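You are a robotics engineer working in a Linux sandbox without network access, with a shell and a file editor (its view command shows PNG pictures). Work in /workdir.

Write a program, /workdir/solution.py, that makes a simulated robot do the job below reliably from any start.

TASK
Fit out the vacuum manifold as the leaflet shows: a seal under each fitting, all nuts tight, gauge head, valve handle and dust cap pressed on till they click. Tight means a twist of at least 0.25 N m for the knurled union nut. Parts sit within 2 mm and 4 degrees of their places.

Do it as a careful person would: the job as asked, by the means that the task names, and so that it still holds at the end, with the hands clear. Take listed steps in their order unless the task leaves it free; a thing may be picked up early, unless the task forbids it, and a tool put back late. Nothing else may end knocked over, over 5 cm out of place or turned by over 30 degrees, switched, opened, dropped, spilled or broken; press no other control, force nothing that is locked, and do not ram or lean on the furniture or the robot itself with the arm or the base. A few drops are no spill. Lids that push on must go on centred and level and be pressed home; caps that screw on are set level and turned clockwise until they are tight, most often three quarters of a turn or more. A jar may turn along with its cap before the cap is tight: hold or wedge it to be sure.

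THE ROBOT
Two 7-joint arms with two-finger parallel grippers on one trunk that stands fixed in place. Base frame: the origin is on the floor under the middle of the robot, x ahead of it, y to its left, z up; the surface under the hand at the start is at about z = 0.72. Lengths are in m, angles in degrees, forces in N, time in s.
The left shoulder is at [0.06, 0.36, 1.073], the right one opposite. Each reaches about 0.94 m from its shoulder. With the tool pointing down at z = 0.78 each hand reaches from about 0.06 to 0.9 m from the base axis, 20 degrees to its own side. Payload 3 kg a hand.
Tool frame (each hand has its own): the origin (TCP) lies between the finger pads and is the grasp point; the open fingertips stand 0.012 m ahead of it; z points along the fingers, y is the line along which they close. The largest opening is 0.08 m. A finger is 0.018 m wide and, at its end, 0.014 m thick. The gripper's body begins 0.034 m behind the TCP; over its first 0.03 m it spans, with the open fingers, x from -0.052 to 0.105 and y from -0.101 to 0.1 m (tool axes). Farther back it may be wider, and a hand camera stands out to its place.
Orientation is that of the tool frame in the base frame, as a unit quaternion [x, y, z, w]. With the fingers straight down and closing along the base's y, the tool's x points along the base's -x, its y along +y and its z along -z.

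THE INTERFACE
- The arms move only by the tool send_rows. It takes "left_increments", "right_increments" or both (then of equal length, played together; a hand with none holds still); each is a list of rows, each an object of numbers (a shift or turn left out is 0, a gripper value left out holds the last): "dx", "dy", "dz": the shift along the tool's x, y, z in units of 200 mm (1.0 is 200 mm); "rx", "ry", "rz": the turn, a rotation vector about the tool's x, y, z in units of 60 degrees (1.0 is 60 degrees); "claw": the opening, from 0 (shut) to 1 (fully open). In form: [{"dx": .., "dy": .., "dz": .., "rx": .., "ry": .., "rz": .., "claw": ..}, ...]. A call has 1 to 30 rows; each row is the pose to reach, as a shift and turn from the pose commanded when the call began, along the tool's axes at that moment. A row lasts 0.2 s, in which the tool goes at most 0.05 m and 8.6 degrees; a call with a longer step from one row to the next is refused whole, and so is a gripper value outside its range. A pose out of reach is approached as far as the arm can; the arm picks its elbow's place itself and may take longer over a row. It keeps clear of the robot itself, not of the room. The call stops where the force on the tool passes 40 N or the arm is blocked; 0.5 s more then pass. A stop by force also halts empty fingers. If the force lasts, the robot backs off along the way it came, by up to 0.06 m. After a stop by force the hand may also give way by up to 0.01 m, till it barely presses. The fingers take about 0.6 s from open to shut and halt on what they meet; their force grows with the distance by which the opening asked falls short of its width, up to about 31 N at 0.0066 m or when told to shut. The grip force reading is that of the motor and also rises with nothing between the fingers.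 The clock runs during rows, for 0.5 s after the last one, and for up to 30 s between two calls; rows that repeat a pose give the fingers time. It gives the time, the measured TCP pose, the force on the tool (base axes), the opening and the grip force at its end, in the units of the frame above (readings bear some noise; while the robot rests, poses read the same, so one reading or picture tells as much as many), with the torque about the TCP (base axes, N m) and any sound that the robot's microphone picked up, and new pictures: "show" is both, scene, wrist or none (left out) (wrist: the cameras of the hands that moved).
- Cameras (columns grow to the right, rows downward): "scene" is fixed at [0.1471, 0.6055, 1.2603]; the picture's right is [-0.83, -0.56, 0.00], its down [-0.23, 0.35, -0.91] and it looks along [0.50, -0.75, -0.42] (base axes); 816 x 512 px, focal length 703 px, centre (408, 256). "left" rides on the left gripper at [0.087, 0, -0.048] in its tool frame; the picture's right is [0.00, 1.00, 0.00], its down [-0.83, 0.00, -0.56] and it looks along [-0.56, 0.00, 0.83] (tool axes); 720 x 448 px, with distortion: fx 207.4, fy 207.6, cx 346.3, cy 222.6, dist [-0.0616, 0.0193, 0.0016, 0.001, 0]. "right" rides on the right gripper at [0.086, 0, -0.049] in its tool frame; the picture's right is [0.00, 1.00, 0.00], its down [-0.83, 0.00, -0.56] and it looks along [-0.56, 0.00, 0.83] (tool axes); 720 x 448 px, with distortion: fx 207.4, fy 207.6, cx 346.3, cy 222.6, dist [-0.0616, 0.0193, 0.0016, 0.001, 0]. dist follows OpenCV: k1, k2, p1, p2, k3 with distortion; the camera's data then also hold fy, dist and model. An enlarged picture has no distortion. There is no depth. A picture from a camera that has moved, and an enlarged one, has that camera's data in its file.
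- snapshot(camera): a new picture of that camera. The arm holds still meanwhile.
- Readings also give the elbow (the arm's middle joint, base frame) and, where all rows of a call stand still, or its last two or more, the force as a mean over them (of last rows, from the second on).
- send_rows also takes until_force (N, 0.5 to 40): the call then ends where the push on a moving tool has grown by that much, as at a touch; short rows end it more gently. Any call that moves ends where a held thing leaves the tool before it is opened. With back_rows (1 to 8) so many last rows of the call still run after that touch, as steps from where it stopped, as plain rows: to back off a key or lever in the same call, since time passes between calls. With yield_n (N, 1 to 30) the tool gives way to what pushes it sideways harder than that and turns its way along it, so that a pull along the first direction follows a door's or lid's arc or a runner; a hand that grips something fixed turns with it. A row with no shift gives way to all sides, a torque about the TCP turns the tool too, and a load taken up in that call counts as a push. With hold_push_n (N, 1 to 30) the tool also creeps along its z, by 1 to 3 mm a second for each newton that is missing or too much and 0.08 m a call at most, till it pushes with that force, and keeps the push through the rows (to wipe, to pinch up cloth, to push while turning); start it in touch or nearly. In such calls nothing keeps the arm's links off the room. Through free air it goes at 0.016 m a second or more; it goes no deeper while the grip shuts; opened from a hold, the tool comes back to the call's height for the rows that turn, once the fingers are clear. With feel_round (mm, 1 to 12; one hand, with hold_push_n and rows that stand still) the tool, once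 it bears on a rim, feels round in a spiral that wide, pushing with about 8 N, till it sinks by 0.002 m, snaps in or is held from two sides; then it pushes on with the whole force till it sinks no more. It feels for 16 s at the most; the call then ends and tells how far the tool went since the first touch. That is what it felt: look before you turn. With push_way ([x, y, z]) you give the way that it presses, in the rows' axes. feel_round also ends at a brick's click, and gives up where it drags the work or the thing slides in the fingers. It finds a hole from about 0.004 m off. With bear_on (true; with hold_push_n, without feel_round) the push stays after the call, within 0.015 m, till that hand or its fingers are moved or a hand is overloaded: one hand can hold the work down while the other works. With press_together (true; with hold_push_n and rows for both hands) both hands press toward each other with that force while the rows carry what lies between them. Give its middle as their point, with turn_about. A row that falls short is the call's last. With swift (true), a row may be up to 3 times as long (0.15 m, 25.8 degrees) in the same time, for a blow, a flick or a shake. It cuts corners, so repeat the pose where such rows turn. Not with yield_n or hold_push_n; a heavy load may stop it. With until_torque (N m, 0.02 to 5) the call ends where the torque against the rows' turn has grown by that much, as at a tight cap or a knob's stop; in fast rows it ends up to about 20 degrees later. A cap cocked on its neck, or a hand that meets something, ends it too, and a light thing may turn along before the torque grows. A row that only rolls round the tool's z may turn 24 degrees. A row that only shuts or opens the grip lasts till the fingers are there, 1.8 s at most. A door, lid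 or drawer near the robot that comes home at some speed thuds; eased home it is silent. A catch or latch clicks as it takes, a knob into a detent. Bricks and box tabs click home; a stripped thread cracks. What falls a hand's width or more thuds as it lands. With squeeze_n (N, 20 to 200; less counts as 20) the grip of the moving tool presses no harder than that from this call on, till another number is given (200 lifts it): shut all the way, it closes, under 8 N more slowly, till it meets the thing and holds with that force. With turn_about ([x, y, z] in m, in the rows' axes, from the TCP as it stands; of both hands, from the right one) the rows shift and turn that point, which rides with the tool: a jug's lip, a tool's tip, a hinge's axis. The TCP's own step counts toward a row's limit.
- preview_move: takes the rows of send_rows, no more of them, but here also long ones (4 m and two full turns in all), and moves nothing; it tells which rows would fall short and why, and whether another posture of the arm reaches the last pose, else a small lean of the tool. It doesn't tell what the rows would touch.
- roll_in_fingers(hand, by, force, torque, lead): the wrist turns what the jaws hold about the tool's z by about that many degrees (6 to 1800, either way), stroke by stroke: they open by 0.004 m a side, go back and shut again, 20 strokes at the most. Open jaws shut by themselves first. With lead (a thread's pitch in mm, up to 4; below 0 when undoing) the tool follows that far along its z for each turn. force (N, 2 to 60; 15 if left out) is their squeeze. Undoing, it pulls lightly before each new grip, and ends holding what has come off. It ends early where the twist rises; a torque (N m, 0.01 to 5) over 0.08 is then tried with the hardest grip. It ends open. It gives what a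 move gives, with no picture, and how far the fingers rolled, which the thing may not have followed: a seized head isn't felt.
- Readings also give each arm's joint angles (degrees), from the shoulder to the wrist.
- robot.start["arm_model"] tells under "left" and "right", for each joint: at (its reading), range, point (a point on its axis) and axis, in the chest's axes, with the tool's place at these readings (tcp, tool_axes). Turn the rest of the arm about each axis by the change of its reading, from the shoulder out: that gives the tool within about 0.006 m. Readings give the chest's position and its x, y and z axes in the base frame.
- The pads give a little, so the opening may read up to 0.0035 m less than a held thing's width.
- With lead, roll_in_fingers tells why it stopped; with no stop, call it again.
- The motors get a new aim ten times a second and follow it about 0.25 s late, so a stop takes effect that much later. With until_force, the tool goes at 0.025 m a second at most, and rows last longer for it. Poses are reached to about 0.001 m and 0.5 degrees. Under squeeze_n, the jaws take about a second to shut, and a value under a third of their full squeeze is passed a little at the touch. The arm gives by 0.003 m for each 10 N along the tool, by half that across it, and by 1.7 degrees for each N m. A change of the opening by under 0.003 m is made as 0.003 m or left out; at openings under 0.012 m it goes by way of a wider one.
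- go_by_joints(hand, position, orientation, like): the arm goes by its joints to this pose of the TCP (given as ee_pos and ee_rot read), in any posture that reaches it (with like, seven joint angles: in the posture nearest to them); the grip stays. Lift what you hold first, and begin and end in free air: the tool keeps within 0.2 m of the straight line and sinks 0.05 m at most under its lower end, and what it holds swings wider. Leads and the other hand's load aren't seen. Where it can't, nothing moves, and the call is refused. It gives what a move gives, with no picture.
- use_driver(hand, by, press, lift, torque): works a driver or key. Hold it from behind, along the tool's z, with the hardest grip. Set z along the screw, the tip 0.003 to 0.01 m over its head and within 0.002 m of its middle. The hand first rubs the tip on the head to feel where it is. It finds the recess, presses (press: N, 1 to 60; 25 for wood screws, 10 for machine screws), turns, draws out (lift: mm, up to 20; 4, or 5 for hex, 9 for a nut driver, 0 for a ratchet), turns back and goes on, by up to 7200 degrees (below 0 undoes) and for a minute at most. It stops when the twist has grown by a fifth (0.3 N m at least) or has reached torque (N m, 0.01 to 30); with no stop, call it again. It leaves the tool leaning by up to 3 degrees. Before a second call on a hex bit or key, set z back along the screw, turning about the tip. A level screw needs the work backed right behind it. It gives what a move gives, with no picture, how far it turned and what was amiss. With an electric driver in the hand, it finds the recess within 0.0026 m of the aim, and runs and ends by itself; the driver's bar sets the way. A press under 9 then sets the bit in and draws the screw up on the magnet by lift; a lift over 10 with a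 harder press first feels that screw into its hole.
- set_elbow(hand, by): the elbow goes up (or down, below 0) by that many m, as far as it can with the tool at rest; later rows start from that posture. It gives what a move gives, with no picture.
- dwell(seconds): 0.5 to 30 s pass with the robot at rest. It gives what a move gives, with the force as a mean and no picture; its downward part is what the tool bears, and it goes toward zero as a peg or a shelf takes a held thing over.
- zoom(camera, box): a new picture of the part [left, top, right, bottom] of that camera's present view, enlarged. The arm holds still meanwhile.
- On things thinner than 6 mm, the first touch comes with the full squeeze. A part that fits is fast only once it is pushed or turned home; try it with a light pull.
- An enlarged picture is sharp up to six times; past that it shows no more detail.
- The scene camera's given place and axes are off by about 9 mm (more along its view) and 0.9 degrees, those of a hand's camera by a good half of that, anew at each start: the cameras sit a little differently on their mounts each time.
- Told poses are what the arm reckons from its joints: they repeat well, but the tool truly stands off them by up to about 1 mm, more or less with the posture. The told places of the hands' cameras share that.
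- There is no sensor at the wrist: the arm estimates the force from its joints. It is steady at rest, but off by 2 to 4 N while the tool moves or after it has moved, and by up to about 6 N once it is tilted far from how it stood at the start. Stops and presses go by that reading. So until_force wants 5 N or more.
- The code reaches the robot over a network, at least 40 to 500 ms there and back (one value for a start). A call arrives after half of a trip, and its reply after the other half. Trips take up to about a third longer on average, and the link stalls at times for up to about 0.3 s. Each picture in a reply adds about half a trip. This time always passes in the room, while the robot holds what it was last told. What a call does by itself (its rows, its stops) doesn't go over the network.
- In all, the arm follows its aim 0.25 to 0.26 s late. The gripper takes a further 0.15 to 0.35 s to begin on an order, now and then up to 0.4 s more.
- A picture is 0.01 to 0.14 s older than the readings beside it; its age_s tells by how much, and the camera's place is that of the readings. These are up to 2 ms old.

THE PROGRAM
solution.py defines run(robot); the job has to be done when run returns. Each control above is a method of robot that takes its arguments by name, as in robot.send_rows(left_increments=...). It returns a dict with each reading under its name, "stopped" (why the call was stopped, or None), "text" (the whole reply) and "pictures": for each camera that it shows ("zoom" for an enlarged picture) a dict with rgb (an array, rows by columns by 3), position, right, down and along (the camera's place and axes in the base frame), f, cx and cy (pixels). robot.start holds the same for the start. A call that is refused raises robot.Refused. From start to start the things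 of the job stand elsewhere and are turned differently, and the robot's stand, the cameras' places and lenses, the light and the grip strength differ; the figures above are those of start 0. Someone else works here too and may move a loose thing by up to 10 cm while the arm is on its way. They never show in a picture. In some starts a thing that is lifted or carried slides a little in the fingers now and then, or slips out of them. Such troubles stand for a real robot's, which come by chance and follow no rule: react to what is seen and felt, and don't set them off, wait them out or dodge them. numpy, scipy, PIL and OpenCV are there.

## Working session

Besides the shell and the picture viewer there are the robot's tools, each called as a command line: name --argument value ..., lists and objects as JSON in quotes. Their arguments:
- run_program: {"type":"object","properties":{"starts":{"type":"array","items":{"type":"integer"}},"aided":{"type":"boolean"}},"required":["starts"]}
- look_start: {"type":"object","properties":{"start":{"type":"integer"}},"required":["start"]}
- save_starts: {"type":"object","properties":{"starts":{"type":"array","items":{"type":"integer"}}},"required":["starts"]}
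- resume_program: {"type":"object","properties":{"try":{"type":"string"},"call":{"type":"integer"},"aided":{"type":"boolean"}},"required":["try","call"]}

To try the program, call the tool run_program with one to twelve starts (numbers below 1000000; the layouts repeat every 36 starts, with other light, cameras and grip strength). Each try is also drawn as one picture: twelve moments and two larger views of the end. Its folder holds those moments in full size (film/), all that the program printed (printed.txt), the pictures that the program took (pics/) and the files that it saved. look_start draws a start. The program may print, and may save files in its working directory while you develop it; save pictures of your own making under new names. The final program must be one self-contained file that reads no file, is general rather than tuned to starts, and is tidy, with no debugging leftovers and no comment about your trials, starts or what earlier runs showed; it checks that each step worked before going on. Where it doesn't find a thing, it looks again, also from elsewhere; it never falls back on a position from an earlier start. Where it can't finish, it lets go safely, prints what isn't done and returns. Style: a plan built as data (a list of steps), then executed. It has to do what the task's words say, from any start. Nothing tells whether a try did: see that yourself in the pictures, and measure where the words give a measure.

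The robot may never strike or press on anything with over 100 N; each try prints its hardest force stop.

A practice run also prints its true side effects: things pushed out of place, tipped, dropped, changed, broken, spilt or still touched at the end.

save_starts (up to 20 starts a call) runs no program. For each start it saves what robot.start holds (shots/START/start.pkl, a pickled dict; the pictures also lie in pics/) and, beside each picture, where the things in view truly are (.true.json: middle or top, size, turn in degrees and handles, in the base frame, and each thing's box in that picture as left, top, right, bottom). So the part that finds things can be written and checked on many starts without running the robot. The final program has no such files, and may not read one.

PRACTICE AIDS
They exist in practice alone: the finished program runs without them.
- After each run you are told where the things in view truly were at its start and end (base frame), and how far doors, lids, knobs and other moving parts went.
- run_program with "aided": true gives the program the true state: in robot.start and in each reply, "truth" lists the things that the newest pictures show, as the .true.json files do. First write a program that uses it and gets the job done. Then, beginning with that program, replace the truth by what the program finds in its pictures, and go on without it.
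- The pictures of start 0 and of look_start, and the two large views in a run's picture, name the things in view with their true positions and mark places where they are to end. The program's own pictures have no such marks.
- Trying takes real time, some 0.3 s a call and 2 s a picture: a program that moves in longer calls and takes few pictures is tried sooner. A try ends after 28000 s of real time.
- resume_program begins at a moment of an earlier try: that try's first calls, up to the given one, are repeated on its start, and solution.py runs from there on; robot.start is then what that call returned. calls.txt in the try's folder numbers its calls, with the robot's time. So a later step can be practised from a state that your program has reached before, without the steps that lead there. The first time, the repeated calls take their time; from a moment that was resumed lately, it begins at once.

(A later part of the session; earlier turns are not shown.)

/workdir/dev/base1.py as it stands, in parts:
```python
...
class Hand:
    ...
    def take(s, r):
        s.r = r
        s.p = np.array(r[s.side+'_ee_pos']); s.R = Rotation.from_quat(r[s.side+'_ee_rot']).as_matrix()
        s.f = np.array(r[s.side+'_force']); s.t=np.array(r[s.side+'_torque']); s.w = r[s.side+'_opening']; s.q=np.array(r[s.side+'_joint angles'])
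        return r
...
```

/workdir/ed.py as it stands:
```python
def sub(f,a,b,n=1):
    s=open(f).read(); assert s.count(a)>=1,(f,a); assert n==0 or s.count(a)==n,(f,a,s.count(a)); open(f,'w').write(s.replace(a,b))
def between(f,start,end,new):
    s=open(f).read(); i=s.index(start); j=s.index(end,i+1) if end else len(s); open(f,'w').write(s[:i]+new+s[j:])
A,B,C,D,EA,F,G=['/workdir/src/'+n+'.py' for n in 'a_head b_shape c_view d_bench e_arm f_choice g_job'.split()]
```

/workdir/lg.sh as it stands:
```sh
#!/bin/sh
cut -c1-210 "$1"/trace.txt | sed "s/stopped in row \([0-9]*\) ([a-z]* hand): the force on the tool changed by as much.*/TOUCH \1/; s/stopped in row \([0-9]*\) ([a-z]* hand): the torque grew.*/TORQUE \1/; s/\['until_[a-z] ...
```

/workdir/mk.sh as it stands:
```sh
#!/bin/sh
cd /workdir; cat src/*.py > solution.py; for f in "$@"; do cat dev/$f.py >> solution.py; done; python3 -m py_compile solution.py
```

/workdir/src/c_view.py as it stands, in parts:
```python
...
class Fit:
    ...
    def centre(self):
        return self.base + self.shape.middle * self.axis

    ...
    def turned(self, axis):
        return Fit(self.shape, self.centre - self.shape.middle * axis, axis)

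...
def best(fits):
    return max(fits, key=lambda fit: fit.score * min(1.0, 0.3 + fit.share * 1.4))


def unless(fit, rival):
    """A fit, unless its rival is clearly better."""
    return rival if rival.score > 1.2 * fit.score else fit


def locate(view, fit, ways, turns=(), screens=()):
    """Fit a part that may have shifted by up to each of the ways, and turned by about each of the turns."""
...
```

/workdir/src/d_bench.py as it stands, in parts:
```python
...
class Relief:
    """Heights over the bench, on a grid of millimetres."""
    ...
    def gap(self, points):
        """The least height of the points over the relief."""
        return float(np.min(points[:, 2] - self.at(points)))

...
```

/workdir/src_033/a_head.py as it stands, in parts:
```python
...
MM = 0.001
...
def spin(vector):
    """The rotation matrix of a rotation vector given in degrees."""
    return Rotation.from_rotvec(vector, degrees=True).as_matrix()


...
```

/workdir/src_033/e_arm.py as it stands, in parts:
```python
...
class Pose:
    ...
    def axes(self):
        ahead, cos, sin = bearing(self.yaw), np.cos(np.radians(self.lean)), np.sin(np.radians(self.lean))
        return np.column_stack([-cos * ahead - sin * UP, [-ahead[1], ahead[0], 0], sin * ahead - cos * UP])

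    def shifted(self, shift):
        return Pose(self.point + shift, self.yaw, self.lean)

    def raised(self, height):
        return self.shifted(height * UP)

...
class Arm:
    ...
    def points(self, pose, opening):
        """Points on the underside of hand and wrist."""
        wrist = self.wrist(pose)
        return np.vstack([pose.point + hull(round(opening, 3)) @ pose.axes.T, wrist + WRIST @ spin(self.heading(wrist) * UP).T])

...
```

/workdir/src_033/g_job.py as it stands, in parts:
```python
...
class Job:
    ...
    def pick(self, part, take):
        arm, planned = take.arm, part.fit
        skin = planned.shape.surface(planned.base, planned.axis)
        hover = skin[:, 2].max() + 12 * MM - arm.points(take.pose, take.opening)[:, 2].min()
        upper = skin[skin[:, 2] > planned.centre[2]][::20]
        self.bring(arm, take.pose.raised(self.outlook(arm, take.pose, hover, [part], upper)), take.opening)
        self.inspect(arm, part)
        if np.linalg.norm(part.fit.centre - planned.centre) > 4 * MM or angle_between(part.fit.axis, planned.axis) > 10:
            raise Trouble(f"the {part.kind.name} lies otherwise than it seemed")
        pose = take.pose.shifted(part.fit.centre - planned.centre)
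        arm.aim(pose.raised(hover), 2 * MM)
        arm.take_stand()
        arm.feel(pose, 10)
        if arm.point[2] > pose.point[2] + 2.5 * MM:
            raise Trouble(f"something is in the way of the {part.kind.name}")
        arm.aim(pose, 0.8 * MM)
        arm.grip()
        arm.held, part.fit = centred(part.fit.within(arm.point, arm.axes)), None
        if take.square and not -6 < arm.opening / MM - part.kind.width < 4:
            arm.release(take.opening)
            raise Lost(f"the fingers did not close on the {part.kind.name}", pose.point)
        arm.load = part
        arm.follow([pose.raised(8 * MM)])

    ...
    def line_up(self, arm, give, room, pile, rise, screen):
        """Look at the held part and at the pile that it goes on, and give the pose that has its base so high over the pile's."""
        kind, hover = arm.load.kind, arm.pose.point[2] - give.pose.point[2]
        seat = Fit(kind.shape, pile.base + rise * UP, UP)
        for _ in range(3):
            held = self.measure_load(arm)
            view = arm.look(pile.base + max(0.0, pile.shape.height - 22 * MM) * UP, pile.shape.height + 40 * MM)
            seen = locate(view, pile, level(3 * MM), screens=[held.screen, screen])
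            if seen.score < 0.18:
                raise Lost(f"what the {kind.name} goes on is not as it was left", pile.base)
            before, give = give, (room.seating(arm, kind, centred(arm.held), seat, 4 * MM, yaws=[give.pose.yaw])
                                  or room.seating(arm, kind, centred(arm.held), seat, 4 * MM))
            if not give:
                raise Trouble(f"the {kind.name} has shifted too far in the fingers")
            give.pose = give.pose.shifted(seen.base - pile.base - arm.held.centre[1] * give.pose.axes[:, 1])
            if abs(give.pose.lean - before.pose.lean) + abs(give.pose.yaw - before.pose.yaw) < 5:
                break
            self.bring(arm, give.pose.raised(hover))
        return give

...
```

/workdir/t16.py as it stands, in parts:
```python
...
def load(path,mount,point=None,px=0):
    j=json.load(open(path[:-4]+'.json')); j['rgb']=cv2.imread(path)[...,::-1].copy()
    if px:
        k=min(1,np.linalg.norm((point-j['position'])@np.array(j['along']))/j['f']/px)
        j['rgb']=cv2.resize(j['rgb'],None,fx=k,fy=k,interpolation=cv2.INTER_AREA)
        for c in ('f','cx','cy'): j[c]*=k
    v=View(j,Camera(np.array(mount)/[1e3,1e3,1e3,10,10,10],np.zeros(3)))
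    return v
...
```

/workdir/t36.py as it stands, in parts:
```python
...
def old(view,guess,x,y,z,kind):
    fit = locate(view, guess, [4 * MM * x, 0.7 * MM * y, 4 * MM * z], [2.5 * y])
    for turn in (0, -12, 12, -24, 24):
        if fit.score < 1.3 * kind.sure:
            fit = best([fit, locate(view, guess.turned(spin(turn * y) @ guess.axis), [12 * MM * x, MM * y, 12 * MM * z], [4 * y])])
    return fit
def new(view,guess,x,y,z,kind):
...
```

```bash
cd /workdir && cat > e1.py <<'E'
from ed import *
sub(G,'''        fit = locate(view, guess, [4 * MM * x, 0.7 * MM * y, 4 * MM * z], [2.5 * y])
        for turn in (0, -12, 12, -24, 24):
            if fit.score < 1.3 * arm.load.kind.sure:
                fit = best([fit, locate(view, guess.turned(spin(turn * y) @ guess.axis), [12 * MM * x, MM * y, 12 * MM * z], [4 * y])])
''','''        near, far = [4 * MM * x, 0.7 * MM * y, 4 * MM * z], [12 * MM * x, MM * y, 12 * MM * z]
        fit = unless(locate(view, guess, near, [2.5 * y]), locate(view, guess, near, [2.5 * y, 4 * x]))
        for turn in (0, -12, 12, -24, 24):
            if fit.score < 1.3 * arm.load.kind.sure:
                fit = best([fit, locate(view, guess.turned(spin(turn * y) @ guess.axis), far, [4 * y, 4 * x])])
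''')
sub(G,"arm.held.centre[1] * give.pose.axes[:, 1]","arm.held.base[1] * give.pose.axes[:, 1]")
sub(G,'''        pose = take.pose.shifted(part.fit.centre - planned.centre)
''','''        pose = take.pose.shifted(part.fit.centre - planned.centre)
        piles = Relief(fits=[other.fit for stack in self.bench.stacks for other in stack])  # which the shut fingers must not pinch
        pose = pose.raised(np.clip(1.5 * MM - piles.gap(arm.points(pose, (part.kind.width - 2) * MM)), 0, 2 * MM))
''')
E
python3 e1.py && ./mk.sh && for f in runs/0{28,29,30,31,32,34}*/trace.txt; do awk -v f=$f '/ carry / && !/NONE/ {c=$0; n++} /slipped out/ {sub(/.* carry /,"",c); sub(/\[.*ax/,"ax",c); sub(/call.*/,"",c); gsub(/  +/," ",c); print substr(f,6,12), "lift",n, c}' $f; done | cut -c1-150
```

```text
028_start55/ lift 12 union nut ax [0. 0. 1.] r y0 l0 c0.0 > r y30 l-0 c0.1 held [0. 0. 9.6] 
028_start67/ lift 19 hose barb ax [0. 0. 1.] r y0 l0 c0.0 > r y0 l-0 c0.0 held [ 0. 0. -5.] 
029_start52/ lift 12 union nut ax [0. 0. 1.] l y-160 l0 c0.3 > l y0 l-0 c0.0 held [ 0. 0. 16.6] 
029_start52/ lift 15 union nut ax [0. 0. 1.] l y0 l0 c0.1 > l y-20 l-0 c0.1 held [ 0. 0. 16.6] 
029_start67/ lift 9 gauge head ax [0. 0. 1.] r y-10 l5 c0.2 > ASIDE r y0 l5 c1.7 held [-2.7 0. 12.6] 
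029_start67/ lift 30 valve handle ax [0. 0. 1.] l y-60 l20 c0.9 > l y-60 l20 c1.2 held [0.3 0. 9.9] 
030_start52/ lift 2 seal ax [0. 0. 1.] r y10 l-10 c0.9 > r y0 l-10 c0.4 held [-3. 0. 9.] 
030_start52/ lift 11 union nut ax [0. 0. 1.] r y0 l0 c0.0 > r y0 l-0 c0.0 held [ 0. 0. 16.6] 
030_start52/ lift 14 union nut ax [0. 0. 1.] r y0 l0 c0.0 > r y0 l-0 c0.0 held [ 0. 0. 16.6] 
030_start52/ lift 15 union nut ax [0. 0. 1.] r y0 l0 c0.0 > r y0 l-0 c0.0 held [ 0. 0. 16.6] 
030_start52/ lift 20 gauge head ax [0. 0. 1.] r y10 l0 c0.0 > r y10 l-0 c0.0 held [0. 0. 6.6] 
030_start88/ lift 6 sensor tube ax [0. 0. 1.] r y0 l0 c0.0 > r y0 l-0 c0.0 held [0. 0. 3.] 
030_start88/ lift 13 union nut ax [0. 0. 1.] l y-150 l0 c0.3 > l y-30 l-0 c0.1 held [0. 0. 9.6] 
031_start42/ lift 14 valve handle ax [0. 0. 1.] r y150 l0 c0.3 > r y40 l-0 c0.1 held [0. 0. 7.] 
031_start43/ lift 1 seal ax [0. 0. 1.] l y0 l5 c0.2 > l y0 l5 c0.2 held [0. 0. 9.] 
031_start43/ lift 8 hose barb ax [0. 0. 1.] r y40 l10 c0.6 > r y0 l10 c0.4 held [-1.4 0. -4.9] 
031_start43/ lift 15 union nut ax [0. 0. 1.] r y0 l0 c0.0 > r y0 l-0 c0.0 held [ 0. 0. 16.6] 
031_start57/ lift 13 union nut ax [0. 0. 1.] r y0 l0 c0.0 > r y30 l-0 c0.1 held [0. 0. 9.6] 
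031_start57/ lift 16 union nut ax [0. 0. 1.] r y0 l0 c0.0 > r y40 l-0 c0.1 held [0. 0. 3.6] 
031_start68/ lift 7 hose barb ax [0. 0. 1.] r y0 l0 c0.0 > r y0 l-0 c0.0 held [ 0. 0. -5.] 
031_start71/ lift 2 seal ax [0. 0. 1.] l y0 l5 c0.2 > l y-30 l5 c0.3 held [0. 0. 9.] 
031_start71/ lift 12 union nut ax [0. 0. 1.] r y0 l0 c0.0 > r y30 l-0 c0.1 held [0. 0. 9.6] 
032_start81/ lift 7 hose barb ax [0. 0. 1.] r y10 l0 c1.5 > r y0 l-0 c0.0 held [ 0. 0. -5.] 
032_start81/ lift 12 union nut ax [0. 0. 1.] r y0 l0 c0.0 > r y0 l-0 c0.0 held [ 0. 0. 16.6] 
032_start86/ lift 7 hose barb ax [0. 0. 1.] r y10 l0 c0.1 > r y0 l-0 c0.0 held [ 0. 0. -5.] 
032_start89/ lift 9 union nut ax [0. 0. 1.] r y0 l0 c0.0 > r y0 l-0 c0.0 held [ 0. 0. 16.6] 
034_start100 lift 13 union nut ax [0. 0. 1.] r y0 l0 c0.0 > r y40 l-0 c0.1 held [0. 0. 3.6] 
034_start101 lift 8 hose barb ax [0. 0. 1.] r y30 l5 c0.6 > r y0 l5 c0.2 held [-0.7 0. -5. ] 
034_start92/ lift 9 hose barb ax [0. 0. 1.] l y-40 l0 c0.1 > ASIDE l y0 l0 c1.5 held [ 0. 0. -5.] 
034_start92/ lift 16 union nut ax [0. 0. 1.] r y0 l0 c0.0 > r y0 l-0 c0.0 held [ 0. 0. 16.6] 
034_start93/ lift 2 seal ax [0. 0. 1.] r y0 l0 c0.0 > r y0 l-0 c0.0 held [0. 0. 9.] 
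034_start93/ lift 7 sensor tube ax [0. 0. 1.] l y-20 l36 c1.5 > l y-50 l36 c2.3 held [ 3.5 0. 13.9] 
034_start93/ lift 18 blanking stub ax [0. 0. 1.] r y0 l0 c0.0 > r y0 l-0 c0.0 held [ 0. 0. 10.] 
034_start93/ lift 22 union nut ax [0. 0. 1.] r y0 l0 c0.0 > r y30 l-0 c0.1 held [0. 0. 9.6] 
034_start96/ lift 1 seal ax [0. 0. 1.] r y40 l0 c0.1 > r y0 l-0 c0.0 held [0. 0. 9.] 
034_start96/ lift 10 hose barb ax [0. 0. 1.] r y10 l36 c1.8 > r y0 l36 c1.4 held [-4.7 0. -0.5] 
034_start96/ lift 11 hose barb ax [-1. 0. -0.2] r y-1 l28 c1.2 > ASIDE r y0 l-60 c8.3 held [4.7 0. 3.7] 
034_start96/ lift 14 hose barb ax [0. 0. 1.] r y50 l0 c0.1 > r y20 l-0 c0.1 held [ 0. 0. -5.] 
034_start96/ lift 17 hose barb ax [0. 0. 1.] r y0 l0 c0.0 > r y0 l-0 c0.0 held [-3. 0. -5.] 
034_start96/ lift 24 union nut ax [0. 0. 1.] r y0 l5 c0.5 > r y40 l5 c0.3 held [0.1 0. 3.6] 
034_start97/ lift 13 gauge head ax [0. 0. 1.] r y0 l0 c0.0 > r y0 l-0 c0.0 held [0. 0. 6.6] 
034_start99/ lift 5 sensor tube ax [0. 0. 1.] l y0 l0 c0.4 > l y0 l-0 c0.0 held [0. 0. 3.] 
034_start99/ lift 19 dust cap ax [0. 0. 1.] r y0 l0 c0.0 > r y0 l-0 c0.0 held [0. 0. 4.] 
```

```bash
cd /workdir && ./mk.sh trace && awk 'length>140' src/*.py; python3 -m pyflakes solution.py 2>&1 | head -5
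```

```text
python3.13: No module named pyflakes
```

run_program --starts '[100,96,101,77,103,104,105,107,108,109,110,111]' --aided true

```text
start 100: the program ran to its end; ended at 1343 s after 685 calls; force stops 0; side effects: none; picture: runs/035_start100/film.png
truly, at the start (base frame, m): centring seal middle [0.797, 0.173, 0.726], turned 86.0 degrees; sensor tube middle [0.663, 0.115, 0.747], turned 122.0 degrees; centring seal middle [0.424, 0.1, 0.726], turned -158.0 degrees; brass vent valve middle [0.58, -0.403, 0.744], turned -161.0 degrees; centring seal middle [0.539, -0.017, 0.726], turned 119.0 degrees; copper hose barb middle [0.601, 0.082, 0.747], turned -142.0 degrees; centring seal middle [0.588, 0.179, 0.726], turned 125.0 degrees; blue blanking stub middle [0.526, -0.308, 0.737], turned -128.0 degrees; knurled union nut middle [0.47, -0.15, 0.731], turned 173.0 degrees; knurled union nut middle [0.549, -0.145, 0.731], turned 85.0 degrees; knurled union nut middle [0.702, -0.53, 0.731], turned 34.0 degrees; knurled union nut middle [0.726, -0.396, 0.731], turned 153.0 degrees; green gauge head middle [0.739, -0.313, 0.742], turned 60.0 degrees; black valve handle middle [0.521, 0.054, 0.727], turned 126.0 degrees; red dust cap middle [0.59, -0.086, 0.73], turned -92.0 degrees; black grooved roller middle [0.555, 0.302, 0.74], turned -90.0 degrees
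truly, at the end (base frame, m): centring seal middle [0.675, -0.111, 0.798], turned 74.0 degrees; sensor tube middle [0.675, -0.034, 0.827], turned -22.0 degrees; centring seal middle [0.675, -0.189, 0.798], turned 55.0 degrees; brass vent valve middle [0.676, -0.111, 0.824], turned 172.0 degrees; centring seal middle [0.675, -0.267, 0.798], turned 117.0 degrees; copper hose barb middle [0.676, -0.189, 0.827], turned -124.0 degrees; centring seal middle [0.675, -0.033, 0.798], turned 92.0 degrees; blue blanking stub middle [0.675, -0.267, 0.817], turned -128.0 degrees; knurled union nut middle [0.675, -0.111, 0.799], turned -2.0 degrees; knurled union nut middle [0.675, -0.033, 0.799], turned -126.0 degrees; knurled union nut middle [0.675, -0.267, 0.799], turned -129.0 degrees; knurled union nut middle [0.675, -0.189, 0.799], turned -14.0 degrees; green gauge head middle [0.675, -0.034, 0.862], turned 59.0 degrees; black valve handle middle [0.676, -0.111, 0.844], turned 87.0 degrees; red dust cap middle [0.676, -0.189, 0.848], turned -93.0 degrees; black grooved roller middle [0.555, 0.47, 0.74], turned -90.0 degrees
181 set seal VENT: seal slipped out of left hand.
246 set seal PUMP: seal is not where it was.
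425 set vent valve VENT: vent valve slipped out of right hand.
1342 The manifold is fitted out.

start 96: the program ran to its end; ended at 1254 s after 683 calls; force stops 0; side effects: none; picture: runs/035_start96/film.png
truly, at the start (base frame, m): centring seal middle [0.668, 0.094, 0.726], turned -136.0 degrees; sensor tube middle [0.855, -0.218, 0.747], turned 80.0 degrees; centring seal middle [0.643, -0.192, 0.726], turned 132.0 degrees; brass vent valve middle [0.826, -0.461, 0.744], turned -79.0 degrees; centring seal middle [0.692, -0.131, 0.726], turned 176.0 degrees; copper hose barb middle [0.841, 0.027, 0.747], turned -73.0 degrees; centring seal middle [0.674, -0.013, 0.726], turned -66.0 degrees; blue blanking stub middle [0.702, -0.425, 0.737], turned -55.0 degrees; knurled union nut middle [0.599, -0.427, 0.731], turned -148.0 degrees; knurled union nut middle [0.527, -0.501, 0.731], turned 83.0 degrees; knurled union nut middle [0.835, -0.561, 0.731], turned 125.0 degrees; knurled union nut middle [0.661, -0.295, 0.731], turned 31.0 degrees; green gauge head middle [0.666, -0.627, 0.742], turned -112.0 degrees; black valve handle middle [0.546, -0.194, 0.727], turned -95.0 degrees; red dust cap middle [0.578, 0.09, 0.73], turned -81.0 degrees; black grooved roller middle [0.655, 0.202, 0.74], turned -90.0 degrees
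truly, at the end (base frame, m): centring seal middle [0.775, -0.133, 0.798], turned 0.0 degrees; sensor tube middle [0.776, -0.133, 0.827], turned 77.0 degrees; centring seal middle [0.776, -0.367, 0.798], turned 132.0 degrees; brass vent valve middle [0.775, -0.211, 0.824], turned -76.0 degrees; centring seal middle [0.776, -0.289, 0.798], turned 78.0 degrees; copper hose barb middle [0.776, -0.289, 0.827], turned -165.0 degrees; centring seal middle [0.775, -0.211, 0.798], turned -71.0 degrees; blue blanking stub middle [0.776, -0.367, 0.817], turned -55.0 degrees; knurled union nut middle [0.775, -0.211, 0.799], turned -31.0 degrees; knurled union nut middle [0.775, -0.289, 0.799], turned -156.0 degrees; knurled union nut middle [0.775, -0.367, 0.799], turned -47.0 degrees; knurled union nut middle [0.775, -0.133, 0.799], turned 133.0 degrees; green gauge head middle [0.776, -0.133, 0.862], turned -111.0 degrees; black valve handle middle [0.775, -0.211, 0.844], turned -56.0 degrees; red dust cap middle [0.776, -0.289, 0.848], turned -101.0 degrees; black grooved roller middle [0.655, 0.37, 0.74], turned -90.0 degrees
217 set seal PUMP: seal is not where it was.
1055 set gauge head GAUGE: gauge head slipped out of right hand.
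1195 set dust cap PUMP: dust cap slipped out of right hand.
1253 The manifold is fitted out.

start 101: the program ran to its end; ended at 1007 s after 609 calls; force stops 0; side effects: none; picture: runs/035_start101/film.png
truly, at the start (base frame, m): centring seal middle [0.534, 0.252, 0.726], turned 150.0 degrees; sensor tube middle [0.7, 0.161, 0.747], turned -70.0 degrees; centring seal middle [0.645, 0.055, 0.726], turned -50.0 degrees; brass vent valve middle [0.491, -0.508, 0.744], turned -68.0 degrees; centring seal middle [0.481, 0.019, 0.726], turned 111.0 degrees; copper hose barb middle [0.729, 0.084, 0.747], turned -64.0 degrees; centring seal middle [0.792, 0.162, 0.726], turned -67.0 degrees; blue blanking stub middle [0.703, -0.387, 0.737], turned -124.0 degrees; knurled union nut middle [0.446, -0.133, 0.731], turned -146.0 degrees; knurled union nut middle [0.537, -0.173, 0.731], turned -139.0 degrees; knurled union nut middle [0.802, -0.45, 0.731], turned -9.0 degrees; knurled union nut middle [0.556, -0.302, 0.731], turned -53.0 degrees; green gauge head middle [0.628, -0.459, 0.742], turned 67.0 degrees; black valve handle middle [0.489, 0.125, 0.727], turned -25.0 degrees; red dust cap middle [0.575, -0.112, 0.73], turned 82.0 degrees; black grooved roller middle [0.555, 0.302, 0.74], turned -90.0 degrees
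truly, at the end (base frame, m): centring seal middle [0.675, -0.033, 0.798], turned 87.0 degrees; sensor tube middle [0.676, -0.033, 0.827], turned -88.0 degrees; centring seal middle [0.675, -0.189, 0.798], turned -7.0 degrees; brass vent valve middle [0.675, -0.111, 0.824], turned -74.0 degrees; centring seal middle [0.676, -0.267, 0.798], turned 103.0 degrees; copper hose barb middle [0.676, -0.189, 0.827], turned 167.0 degrees; centring seal middle [0.675, -0.111, 0.798], turned -70.0 degrees; blue blanking stub middle [0.675, -0.266, 0.817], turned -103.0 degrees; knurled union nut middle [0.675, -0.033, 0.799], turned -24.0 degrees; knurled union nut middle [0.675, -0.111, 0.799], turned 38.0 degrees; knurled union nut middle [0.675, -0.267, 0.799], turned 178.0 degrees; knurled union nut middle [0.675, -0.189, 0.799], turned 78.0 degrees; green gauge head middle [0.676, -0.033, 0.862], turned 67.0 degrees; black valve handle middle [0.675, -0.111, 0.844], turned -65.0 degrees; red dust cap middle [0.676, -0.189, 0.848], turned 82.0 degrees; black grooved roller middle [0.555, 0.47, 0.74], turned -90.0 degrees
1007 The manifold is fitted out.

start 77: the program ran to its end; ended at 1115 s after 646 calls; force stops 1, the hardest at 40 N; side effects: none; picture: runs/035_start77/film.png
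truly, at the start (base frame, m): centring seal middle [0.648, 0.144, 0.726], turned 135.0 degrees; sensor tube middle [0.488, -0.211, 0.747], turned -28.0 degrees; centring seal middle [0.582, 0.12, 0.726], turned -95.0 degrees; brass vent valve middle [0.547, -0.228, 0.744], turned 36.0 degrees; centring seal middle [0.578, 0.064, 0.726], turned 102.0 degrees; copper hose barb middle [0.601, -0.144, 0.747], turned 163.0 degrees; centring seal middle [0.758, 0.174, 0.726], turned -90.0 degrees; blue blanking stub middle [0.511, -0.143, 0.737], turned -175.0 degrees; knurled union nut middle [0.359, -0.098, 0.731], turned -67.0 degrees; knurled union nut middle [0.599, -0.394, 0.731], turned 20.0 degrees; knurled union nut middle [0.42, -0.209, 0.731], turned -12.0 degrees; knurled union nut middle [0.436, -0.503, 0.731], turned 73.0 degrees; green gauge head middle [0.761, -0.467, 0.742], turned -62.0 degrees; black valve handle middle [0.666, 0.064, 0.727], turned 5.0 degrees; red dust cap middle [0.554, -0.044, 0.73], turned 107.0 degrees; black grooved roller middle [0.555, 0.302, 0.74], turned -90.0 degrees
truly, at the end (base frame, m): centring seal middle [0.675, -0.111, 0.798], turned 133.0 degrees; sensor tube middle [0.676, -0.033, 0.827], turned -6.0 degrees; centring seal middle [0.675, -0.188, 0.798], turned 99.0 degrees; brass vent valve middle [0.676, -0.111, 0.824], turned 32.0 degrees; centring seal middle [0.676, -0.266, 0.798], turned 100.0 degrees; copper hose barb middle [0.675, -0.188, 0.827], turned -135.0 degrees; centring seal middle [0.675, -0.033, 0.798], turned 57.0 degrees; blue blanking stub middle [0.675, -0.266, 0.817], turned -175.0 degrees; knurled union nut middle [0.675, -0.033, 0.799], turned -112.0 degrees; knurled union nut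 middle [0.675, -0.189, 0.799], turned -180.0 degrees; knurled union nut middle [0.675, -0.111, 0.799], turned 109.0 degrees; knurled union nut middle [0.675, -0.267, 0.799], turned -83.0 degrees; green gauge head middle [0.676, -0.033, 0.862], turned -62.0 degrees; black valve handle middle [0.676, -0.111, 0.844], turned -36.0 degrees; red dust cap middle [0.675, -0.188, 0.848], turned 106.0 degrees; black grooved roller middle [0.555, 0.47, 0.74], turned -90.0 degrees
1115 The manifold is fitted out.

start 103: the program ran to its end; ended at 1252 s after 721 calls; force stops 0; side effects: none; picture: runs/035_start103/film.png
truly, at the start (base frame, m): centring seal middle [0.684, 0.078, 0.726], turned 92.0 degrees; sensor tube middle [0.508, -0.203, 0.747], turned -53.0 degrees; centring seal middle [0.834, 0.123, 0.726], turned -70.0 degrees; brass vent valve middle [0.658, -0.354, 0.744], turned -49.0 degrees; centring seal middle [0.869, -0.115, 0.726], turned -107.0 degrees; copper hose barb middle [0.772, 0.135, 0.747], turned -2.0 degrees; centring seal middle [0.549, 0.14, 0.726], turned -112.0 degrees; blue blanking stub middle [0.584, -0.32, 0.737], turned 80.0 degrees; knurled union nut middle [0.652, 0.004, 0.731], turned 25.0 degrees; knurled union nut middle [0.623, -0.082, 0.731], turned 102.0 degrees; knurled union nut middle [0.639, -0.206, 0.731], turned 88.0 degrees; knurled union nut middle [0.663, -0.547, 0.731], turned -25.0 degrees; green gauge head middle [0.852, -0.249, 0.742], turned 85.0 degrees; black valve handle middle [0.811, 0.053, 0.727], turned 39.0 degrees; red dust cap middle [0.859, 0.207, 0.73], turned 1.0 degrees; black grooved roller middle [0.655, 0.302, 0.74], turned -90.0 degrees
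truly, at the end (base frame, m): centring seal middle [0.775, -0.189, 0.798], turned -119.0 degrees; sensor tube middle [0.776, -0.033, 0.827], turned -97.0 degrees; centring seal middle [0.775, -0.111, 0.798], turned -80.0 degrees; brass vent valve middle [0.776, -0.111, 0.824], turned -72.0 degrees; centring seal middle [0.776, -0.267, 0.798], turned -141.0 degrees; copper hose barb middle [0.776, -0.189, 0.827], turned 163.0 degrees; centring seal middle [0.775, -0.033, 0.798], turned -5.0 degrees; blue blanking stub middle [0.776, -0.266, 0.817], turned 80.0 degrees; knurled union nut middle [0.775, -0.033, 0.799], turned 144.0 degrees; knurled union nut middle [0.775, -0.111, 0.799], turned -116.0 degrees; knurled union nut middle [0.775, -0.189, 0.799], turned -129.0 degrees; knurled union nut middle [0.775, -0.267, 0.799], turned 174.0 degrees; green gauge head middle [0.776, -0.033, 0.862], turned 95.0 degrees; black valve handle middle [0.776, -0.111, 0.844], turned 42.0 degrees; red dust cap middle [0.776, -0.189, 0.848], turned 10.0 degrees; black grooved roller middle [0.655, 0.47, 0.74], turned -90.0 degrees
1252 The manifold is fitted out.

start 104: the program ran to its end; ended at 1013 s after 618 calls; force stops 0; side effects: none; picture: runs/035_start104/film.png
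truly, at the start (base frame, m): centring seal middle [0.529, -0.119, 0.726], turned -170.0 degrees; sensor tube middle [0.483, 0.167, 0.747], turned -93.0 degrees; centring seal middle [0.712, 0.236, 0.726], turned 19.0 degrees; brass vent valve middle [0.567, -0.179, 0.744], turned -147.0 degrees; centring seal middle [0.793, 0.063, 0.726], turned 180.0 degrees; copper hose barb middle [0.426, -0.101, 0.747], turned -69.0 degrees; centring seal middle [0.652, -0.154, 0.726], turned 111.0 degrees; blue blanking stub middle [0.835, -0.367, 0.737], turned 122.0 degrees; knurled union nut middle [0.598, -0.253, 0.731], turned 95.0 degrees; knurled union nut middle [0.765, -0.382, 0.731], turned -161.0 degrees; knurled union nut middle [0.577, -0.022, 0.731], turned -59.0 degrees; knurled union nut middle [0.469, -0.214, 0.731], turned 14.0 degrees; green gauge head middle [0.688, -0.44, 0.742], turned 163.0 degrees; black valve handle middle [0.501, 0.018, 0.727], turned 114.0 degrees; red dust cap middle [0.637, 0.084, 0.73], turned -7.0 degrees; manifold leaflet middle [0.951, -0.085, 0.853], turned -86.0 degrees
truly, at the end (base frame, m): centring seal middle [0.726, -0.189, 0.798], turned 33.0 degrees; sensor tube middle [0.726, -0.033, 0.827], turned -121.0 degrees; centring seal middle [0.725, -0.032, 0.798], turned -92.0 degrees; brass vent valve middle [0.726, -0.111, 0.824], turned -180.0 degrees; centring seal middle [0.726, -0.111, 0.798], turned -139.0 degrees; copper hose barb middle [0.726, -0.189, 0.827], turned -176.0 degrees; centring seal middle [0.725, -0.266, 0.798], turned 109.0 degrees; blue blanking stub middle [0.725, -0.266, 0.817], turned 123.0 degrees; knurled union nut middle [0.725, -0.189, 0.799], turned -149.0 degrees; knurled union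 nut middle [0.725, -0.267, 0.799], turned 48.0 degrees; knurled union nut middle [0.725, -0.033, 0.799], turned 62.0 degrees; knurled union nut middle [0.725, -0.111, 0.799], turned 156.0 degrees; green gauge head middle [0.726, -0.033, 0.862], turned 163.0 degrees; black valve handle middle [0.726, -0.111, 0.844], turned 145.0 degrees; red dust cap middle [0.726, -0.189, 0.848], turned -8.0 degrees; black grooved roller middle [0.605, 0.47, 0.74], turned -90.0 degrees
154 set seal VENT: seal is not where it was.
1013 The manifold is fitted out.

start 105: the program ran to its end; ended at 1096 s after 627 calls; force stops 0; side effects: none; picture: runs/035_start105/film.png
truly, at the start (base frame, m): centring seal middle [0.521, -0.219, 0.726], turned 2.0 degrees; sensor tube middle [0.631, -0.219, 0.747], turned -146.0 degrees; centring seal middle [0.809, -0.104, 0.726], turned 179.0 degrees; brass vent valve middle [0.481, -0.348, 0.744], turned 111.0 degrees; centring seal middle [0.627, -0.133, 0.726], turned -136.0 degrees; copper hose barb middle [0.429, 0.035, 0.747], turned -98.0 degrees; centring seal middle [0.777, 0.052, 0.726], turned -114.0 degrees; blue blanking stub middle [0.686, -0.628, 0.737], turned -8.0 degrees; knurled union nut middle [0.623, -0.485, 0.731], turned -32.0 degrees; knurled union nut middle [0.453, -0.207, 0.731], turned 66.0 degrees; knurled union nut middle [0.773, -0.53, 0.731], turned -58.0 degrees; knurled union nut middle [0.497, -0.45, 0.731], turned 45.0 degrees; green gauge head middle [0.559, -0.286, 0.742], turned 103.0 degrees; black valve handle middle [0.509, -0.116, 0.727], turned 148.0 degrees; red dust cap middle [0.772, 0.137, 0.73], turned 117.0 degrees; black grooved roller middle [0.605, 0.252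, 0.74], turned -90.0 degrees
truly, at the end (base frame, m): centring seal middle [0.726, -0.317, 0.798], turned 11.0 degrees; sensor tube middle [0.726, -0.082, 0.827], turned -29.0 degrees; brass vent valve middle [0.726, -0.161, 0.824], turned 105.0 degrees; centring seal middle [0.726, -0.239, 0.798], turned -77.0 degrees; copper hose barb middle [0.726, -0.239, 0.827], turned 89.0 degrees; centring seal middle [0.725, -0.082, 0.798], turned 122.0 degrees; blue blanking stub middle [0.726, -0.317, 0.817], turned -8.0 degrees; knurled union nut middle [0.725, -0.239, 0.799], turned 73.0 degrees; knurled union nut middle [0.725, -0.083, 0.799], turned -156.0 degrees; knurled union nut middle [0.725, -0.317, 0.799], turned 137.0 degrees; knurled union nut middle [0.725, -0.161, 0.799], turned -139.0 degrees; green gauge head middle [0.726, -0.082, 0.862], turned 103.0 degrees; black valve handle middle [0.726, -0.161, 0.844], turned -171.0 degrees; red dust cap middle [0.726, -0.239, 0.848], turned 138.0 degrees; black grooved roller middle [0.605, 0.42, 0.74], turned -90.0 degrees; black grooved roller middle [0.605, 0.364, 0.74], turned -90.0 degrees
1096 The manifold is fitted out.

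start 107: the program ran to its end; ended at 1016 s after 612 calls; force stops 1, the hardest at 40 N; side effects: none; picture: runs/035_start107/film.png
truly, at the start (base frame, m): centring seal middle [0.536, 0.167, 0.726], turned 18.0 degrees; sensor tube middle [0.605, 0.076, 0.747], turned 48.0 degrees; centring seal middle [0.52, -0.112, 0.726], turned -115.0 degrees; brass vent valve middle [0.473, -0.185, 0.744], turned -42.0 degrees; centring seal middle [0.782, 0.148, 0.726], turned 12.0 degrees; copper hose barb middle [0.552, -0.003, 0.747], turned 92.0 degrees; centring seal middle [0.414, -0.007, 0.726], turned 55.0 degrees; blue blanking stub middle [0.536, -0.358, 0.737], turned -114.0 degrees; knurled union nut middle [0.574, -0.212, 0.731], turned -27.0 degrees; knurled union nut middle [0.369, -0.301, 0.731], turned 64.0 degrees; knurled union nut middle [0.482, -0.272, 0.731], turned 57.0 degrees; knurled union nut middle [0.524, -0.466, 0.731], turned 54.0 degrees; green gauge head middle [0.713, -0.483, 0.742], turned -138.0 degrees; black valve handle middle [0.74, -0.275, 0.727], turned 63.0 degrees; red dust cap middle [0.602, -0.081, 0.73], turned -59.0 degrees; black grooved roller middle [0.555, 0.252, 0.74], turned -90.0 degrees
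truly, at the end (base frame, m): centring seal middle [0.676, -0.083, 0.798], turned -143.0 degrees; sensor tube middle [0.676, -0.083, 0.827], turned -59.0 degrees; centring seal middle [0.675, -0.317, 0.798], turned -125.0 degrees; brass vent valve middle [0.675, -0.161, 0.824], turned -42.0 degrees; centring seal middle [0.675, -0.161, 0.798], turned -20.0 degrees; copper hose barb middle [0.676, -0.239, 0.827], turned -41.0 degrees; centring seal middle [0.676, -0.239, 0.798], turned 173.0 degrees; blue blanking stub middle [0.675, -0.318, 0.817], turned -114.0 degrees; knurled union nut middle [0.675, -0.083, 0.799], turned 93.0 degrees; knurled union nut middle [0.675, -0.239, 0.799], turned 47.0 degrees; knurled union nut middle [0.675, -0.161, 0.799], turned -113.0 degrees; knurled union nut middle [0.675, -0.317, 0.799], turned -103.0 degrees; green gauge head middle [0.676, -0.083, 0.862], turned -138.0 degrees; black valve handle middle [0.675, -0.161, 0.844], turned 63.0 degrees; red dust cap middle [0.676, -0.239, 0.849], turned -59.0 degrees; black grooved roller middle [0.555, 0.42, 0.74], turned -90.0 degrees
1016 The manifold is fitted out.

start 108: the program ran to its end; ended at 1100 s after 687 calls; force stops 0; side effects: none; picture: runs/035_start108/film.png
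truly, at the start (base frame, m): centring seal middle [0.75, 0.109, 0.726], turned -126.0 degrees; sensor tube middle [0.672, 0.011, 0.747], turned -148.0 degrees; centring seal middle [0.754, 0.241, 0.726], turned -31.0 degrees; brass vent valve middle [0.786, -0.4, 0.744], turned -115.0 degrees; centring seal middle [0.842, 0.157, 0.726], turned -38.0 degrees; copper hose barb middle [0.808, 0.066, 0.747], turned -21.0 degrees; centring seal middle [0.667, -0.057, 0.726], turned 20.0 degrees; blue blanking stub middle [0.657, -0.145, 0.737], turned -22.0 degrees; knurled union nut middle [0.631, 0.084, 0.731], turned 172.0 degrees; knurled union nut middle [0.607, -0.375, 0.731], turned 98.0 degrees; knurled union nut middle [0.891, -0.488, 0.731], turned -152.0 degrees; knurled union nut middle [0.656, -0.251, 0.731], turned 33.0 degrees; green gauge head middle [0.548, -0.238, 0.742], turned 153.0 degrees; black valve handle middle [0.596, -0.014, 0.727], turned -156.0 degrees; red dust cap middle [0.462, -0.085, 0.73], turned 134.0 degrees; black grooved roller middle [0.655, 0.302, 0.74], turned -90.0 degrees
truly, at the end (base frame, m): centring seal middle [0.775, -0.189, 0.798], turned -170.0 degrees; sensor tube middle [0.776, -0.032, 0.827], turned -21.0 degrees; centring seal middle [0.775, -0.032, 0.798], turned 137.0 degrees; brass vent valve middle [0.776, -0.111, 0.824], turned -123.0 degrees; centring seal middle [0.775, -0.111, 0.798], turned -63.0 degrees; copper hose barb middle [0.775, -0.189, 0.827], turned -151.0 degrees; centring seal middle [0.775, -0.266, 0.798], turned -10.0 degrees; blue blanking stub middle [0.775, -0.266, 0.817], turned -23.0 degrees; knurled union nut middle [0.775, -0.033, 0.799], turned -69.0 degrees; knurled union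 nut middle [0.775, -0.189, 0.799], turned -110.0 degrees; knurled union nut middle [0.775, -0.267, 0.799], turned 30.0 degrees; knurled union nut middle [0.775, -0.111, 0.799], turned 178.0 degrees; green gauge head middle [0.776, -0.032, 0.862], turned 153.0 degrees; black valve handle middle [0.776, -0.111, 0.844], turned -117.0 degrees; red dust cap middle [0.775, -0.189, 0.848], turned 133.0 degrees; black grooved roller middle [0.655, 0.47, 0.74], turned -90.0 degrees
1100 The manifold is fitted out.

start 109: the program ran to its end; ended at 1095 s after 645 calls; force stops 0; side effects: none; picture: runs/035_start109/film.png
truly, at the start (base frame, m): centring seal middle [0.573, 0.058, 0.726], turned -8.0 degrees; sensor tube middle [0.801, 0.231, 0.747], turned -178.0 degrees; centring seal middle [0.584, -0.037, 0.726], turned -81.0 degrees; brass vent valve middle [0.75, -0.09, 0.744], turned -177.0 degrees; centring seal middle [0.613, 0.12, 0.726], turned -118.0 degrees; copper hose barb middle [0.659, 0.179, 0.747], turned -111.0 degrees; centring seal middle [0.505, -0.174, 0.726], turned 77.0 degrees; blue blanking stub middle [0.746, -0.19, 0.737], turned -89.0 degrees; knurled union nut middle [0.717, -0.467, 0.731], turned -61.0 degrees; knurled union nut middle [0.535, -0.467, 0.731], turned -3.0 degrees; knurled union nut middle [0.557, -0.285, 0.731], turned -84.0 degrees; knurled union nut middle [0.589, -0.392, 0.731], turned -41.0 degrees; green gauge head middle [0.681, -0.342, 0.742], turned 82.0 degrees; black valve handle middle [0.833, 0.085, 0.727], turned -153.0 degrees; red dust cap middle [0.574, 0.179, 0.73], turned 27.0 degrees; black grooved roller middle [0.555, 0.302, 0.74], turned -90.0 degrees
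truly, at the end (base frame, m): centring seal middle [0.675, -0.111, 0.798], turned -9.0 degrees; sensor tube middle [0.675, -0.032, 0.827], turned -21.0 degrees; centring seal middle [0.675, -0.189, 0.798], turned 54.0 degrees; brass vent valve middle [0.675, -0.111, 0.824], turned -174.0 degrees; centring seal middle [0.675, -0.033, 0.798], turned 163.0 degrees; copper hose barb middle [0.676, -0.189, 0.827], turned -178.0 degrees; centring seal middle [0.675, -0.267, 0.798], turned 63.0 degrees; blue blanking stub middle [0.675, -0.266, 0.817], turned -89.0 degrees; knurled union nut middle [0.675, -0.267, 0.799], turned 147.0 degrees; knurled union nut middle [0.675, -0.189, 0.799], turned 127.0 degrees; knurled union nut middle [0.675, -0.033, 0.799], turned 32.0 degrees; knurled union nut middle [0.675, -0.111, 0.799], turned 147.0 degrees; green gauge head middle [0.675, -0.032, 0.862], turned 131.0 degrees; black valve handle middle [0.675, -0.111, 0.844], turned -93.0 degrees; red dust cap middle [0.676, -0.189, 0.848], turned -13.0 degrees; black grooved roller middle [0.555, 0.47, 0.74], turned -90.0 degrees
1095 The manifold is fitted out.

start 110: the program ran to its end; ended at 1398 s after 665 calls; force stops 0; side effects: none; picture: runs/035_start110/film.png
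truly, at the start (base frame, m): centring seal middle [0.566, 0.222, 0.726], turned -114.0 degrees; sensor tube middle [0.544, 0.07, 0.747], turned 101.0 degrees; centring seal middle [0.718, 0.221, 0.726], turned -19.0 degrees; brass vent valve middle [0.537, -0.34, 0.744], turned 117.0 degrees; centring seal middle [0.573, -0.101, 0.726], turned 4.0 degrees; copper hose barb middle [0.802, 0.095, 0.747], turned -47.0 degrees; centring seal middle [0.705, 0.159, 0.726], turned 105.0 degrees; blue blanking stub middle [0.608, -0.311, 0.737], turned 145.0 degrees; knurled union nut middle [0.6, -0.025, 0.731], turned -80.0 degrees; knurled union nut middle [0.493, -0.242, 0.731], turned -91.0 degrees; knurled union nut middle [0.442, -0.131, 0.731], turned 176.0 degrees; knurled union nut middle [0.47, -0.382, 0.731], turned -78.0 degrees; green gauge head middle [0.696, -0.453, 0.742], turned -14.0 degrees; black valve handle middle [0.506, -0.08, 0.727], turned -1.0 degrees; red dust cap middle [0.407, 0.098, 0.73], turned 48.0 degrees; black grooved roller middle [0.555, 0.302, 0.74], turned -90.0 degrees
truly, at the end (base frame, m): centring seal middle [0.675, -0.033, 0.798], turned -133.0 degrees; sensor tube middle [0.676, -0.033, 0.827], turned 121.0 degrees; centring seal middle [0.675, -0.189, 0.798], turned 113.0 degrees; brass vent valve middle [0.676, -0.111, 0.824], turned 114.0 degrees; centring seal middle [0.676, -0.266, 0.798], turned -8.0 degrees; copper hose barb middle [0.676, -0.189, 0.827], turned 28.0 degrees; centring seal middle [0.675, -0.111, 0.798], turned 105.0 degrees; blue blanking stub middle [0.676, -0.266, 0.817], turned 155.0 degrees; knurled union nut middle [0.675, -0.033, 0.799], turned 46.0 degrees; knurled union nut middle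 [0.675, -0.189, 0.799], turned 32.0 degrees; knurled union nut middle [0.675, -0.111, 0.799], turned 7.0 degrees; knurled union nut middle [0.675, -0.267, 0.799], turned 122.0 degrees; green gauge head middle [0.676, -0.033, 0.862], turned -13.0 degrees; black valve handle middle [0.676, -0.111, 0.844], turned 39.0 degrees; red dust cap middle [0.676, -0.189, 0.849], turned 18.0 degrees; black grooved roller middle [0.555, 0.47, 0.74], turned -90.0 degrees
314 set seal PUMP: seal lies otherwise than it seemed.
1397 The manifold is fitted out.

start 111: the program ran to its end; ended at 1386 s after 687 calls; force stops 0; side effects: none; picture: runs/035_start111/film.png
truly, at the start (base frame, m): centring seal middle [0.818, 0.073, 0.726], turned 160.0 degrees; sensor tube middle [0.616, -0.169, 0.747], turned 11.0 degrees; centring seal middle [0.602, -0.24, 0.726], turned 121.0 degrees; brass vent valve middle [0.644, -0.312, 0.744], turned -167.0 degrees; centring seal middle [0.539, 0.094, 0.726], turned -7.0 degrees; copper hose barb middle [0.623, 0.062, 0.747], turned -54.0 degrees; centring seal middle [0.56, -0.424, 0.726], turned 124.0 degrees; blue blanking stub middle [0.682, -0.229, 0.737], turned 54.0 degrees; knurled union nut middle [0.758, -0.521, 0.731], turned 70.0 degrees; knurled union nut middle [0.644, -0.404, 0.731], turned 79.0 degrees; knurled union nut middle [0.591, -0.51, 0.731], turned 17.0 degrees; knurled union nut middle [0.886, -0.572, 0.731], turned 127.0 degrees; green gauge head middle [0.657, -0.577, 0.742], turned 1.0 degrees; black valve handle middle [0.567, -0.014, 0.727], turned 62.0 degrees; red dust cap middle [0.707, 0.149, 0.73], turned 162.0 degrees; black grooved roller middle [0.655, 0.202, 0.74],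 turned -90.0 degrees
truly, at the end (base frame, m): centring seal middle [0.776, -0.211, 0.798], turned 150.0 degrees; sensor tube middle [0.776, -0.132, 0.827], turned 19.0 degrees; centring seal middle [0.776, -0.289, 0.798], turned 166.0 degrees; brass vent valve middle [0.776, -0.211, 0.824], turned 167.0 degrees; centring seal middle [0.775, -0.132, 0.798], turned 142.0 degrees; copper hose barb middle [0.776, -0.289, 0.827], turned 166.0 degrees; centring seal middle [0.775, -0.367, 0.798], turned 124.0 degrees; blue blanking stub middle [0.776, -0.367, 0.817], turned 54.0 degrees; knurled union nut middle [0.775, -0.289, 0.799], turned -147.0 degrees; knurled union nut middle [0.775, -0.133, 0.799], turned -163.0 degrees; knurled union nut middle [0.775, -0.211, 0.799], turned 154.0 degrees; knurled union nut middle [0.775, -0.367, 0.799], turned -46.0 degrees; green gauge head middle [0.776, -0.132, 0.862], turned 1.0 degrees; black valve handle middle [0.776, -0.211, 0.844], turned 102.0 degrees; red dust cap middle [0.776, -0.289, 0.848], turned 77.0 degrees; black grooved roller middle [0.655, 0.37, 0.74], turned -90.0 degrees
1386 The manifold is fitted out.
```

```bash
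cd /workdir && for f in runs/03[45]*/trace.txt; do awk -v f=$f '/passed its limit/ {l=$0; w=1} /STEP/ && w {sub(/.*limit at/,"",l); print substr(f,6,12), substr(l,1,6), $0, (index(l,"HEARD")?"heard":""); w=0}' $f; done | cut -c1-120; echo; for f in runs/035*/trace.txt; do echo $(echo $f | cut -c6-17) strain $(grep -B1 "  confirm" $f | grep -o "strain.*" | cut -d' ' -f2) turned $(grep "turned" $f | awk '{printf "%.0f ",$3}') snaps $(grep -c "snap" $f) $(grep -o "END.*" $f); done; grep -h -o "HEARD.*" runs/035*/trace.txt | sort | uniq -c; ./lg.sh runs/035_start110 | grep -v 'preview:\|set_elbow\|joints\|wound' | awk '$1>270 && $1<350' | cut -c1-190
```

```text
034_start101  40 N  1008.9 STEP set the valve handle on port VENT call 614 heard
034_start90/  40 N   856.6 STEP set the gauge head on port GAUGE call 532 
034_start90/  40 N   896.2 STEP set the valve handle on port VENT call 558 heard
034_start93/  40 N   929.9 STEP set the sensor tube on port GAUGE call 354 
034_start95/  40 N   867.1 STEP set the gauge head on port GAUGE call 538 
034_start96/  41 N   322.5 STEP set the seal on port PUMP call 152 
034_start98/  40 N  1068.2 STEP set the valve handle on port VENT call 638 heard
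035_start107  40 N   939.0 STEP set the valve handle on port VENT call 562 heard
035_start77/  40 N  1004.6 STEP set the valve handle on port VENT call 584 heard

035_start100 strain 0.45 0.46 0.55 0.45 turned 947 1002 952 925 snaps 3 END cpu 73
035_start101 strain 0.73 0.34 0.65 0.45 turned 969 923 980 925 snaps 3 END cpu 64
035_start103 strain 0.51 0.59 0.61 0.37 turned 973 972 974 946 snaps 3 END cpu 182
035_start104 strain 0.60 0.48 0.54 0.87 turned 1006 955 993 923 snaps 3 END cpu 70
035_start105 strain 0.72 0.71 0.66 1.10 turned 944 911 964 919 snaps 3 END cpu 74
035_start107 strain 0.58 0.68 0.54 0.61 turned 1008 933 946 918 snaps 3 END cpu 86
035_start108 strain 0.40 0.56 0.41 0.94 turned 1038 972 953 948 snaps 3 END cpu 88
035_start109 strain 0.72 0.36 0.40 0.46 turned 972 949 957 935 snaps 3 END cpu 87
035_start110 strain 0.60 0.69 0.66 turned 960 935 996 988 snaps 3 END cpu 96
035_start111 strain 0.74 0.49 0.47 0.51 turned 977 972 928 924 snaps 3 END cpu 81
035_start77/ strain 0.71 0.66 0.64 0.73 turned 945 1172 938 938 snaps 3 END cpu 68
035_start96/ strain 0.58 0.65 0.34 0.95 turned 974 1002 953 925 snaps 3 END cpu 92
     36 HEARD snap
      1 HEARD thud
 276.6 send l n1 z 734.8 yaw 0 e [0.3 0.3 -0.3] f [0.2 1.5 -0.1] tz 0.06 w 27.8 
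 288.4 load #36 0.52 sh 0.87 moved [0.5 0.3 -0.2] turn 0.8 err [-1.9 0.6 -0. ] tilt 1
 288.4 pile #37 0.54 sh 0.75 [-0.5 0. 0. ] seat z 806.5
 298.7 send l n5 z 808.8 yaw -0 e [0. 0.1 6.3] f [-0.2 0.9 0.7] tz 0.11 w 27.7 TOUCH 5
 300.4 send l n1 z 809.0 yaw -0 e [0.2 0. 0.2] f [0.1 0.6 0.9] tz 0.11 w 39.7 
 301.8 confirm #38 0.68 sh 1.00 [-0.7 0.2 -0.1] tilt 0.2 err [-1.5 0.9 -0.1] tilt 0
 301.8 STEP set the seal on port PUMP call 116
 307.9 recheck #39 []
 307.9 carry seal [720.3 222.8 720. ] ax [0. 0. 1.] l y70 l5 c0.5 > l y-40 l5 c0.8 held [-3. 0. 9.] call 119
 314.5 inspect #40 ['0.60', '0.64'] (([716.1, 221.5, 720.3]), 0) err [-1.9 0.5 0.3] tilt 0
 314.5 Trying to set the seal on port PUMP: the seal lies otherwise than it seemed.
 314.5 STEP set the seal on port PUMP call 121
 321.8 recheck #41 []
 321.8 carry seal [716.1 221.5 720.3] ax [0. 0. 1.] l y70 l10 c0.7 > l y-40 l10 c0.6 held [0. 0. 9.] call 125
 328.8 inspect #42 ['0.61', '0.63'] (([715.8, 221.6, 720.3]), 0) err [-2.2 0.6 0.3] tilt 0
 333.3 send l n1 z 735.0 yaw 70 e [-0. -0.3 -0.2] f [0.3 -0.7 0.9] tz 0.05 w 28.9 
 346.0 load #43 0.50 sh 0.92 moved [1.2 -0.5 -0.1] turn 0.6 err [-1.5 1. 0. ] tilt 1
 346.0 pile #44 0.59 sh 0.92 [0.4 0.2 0. ] seat z 806.8
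```

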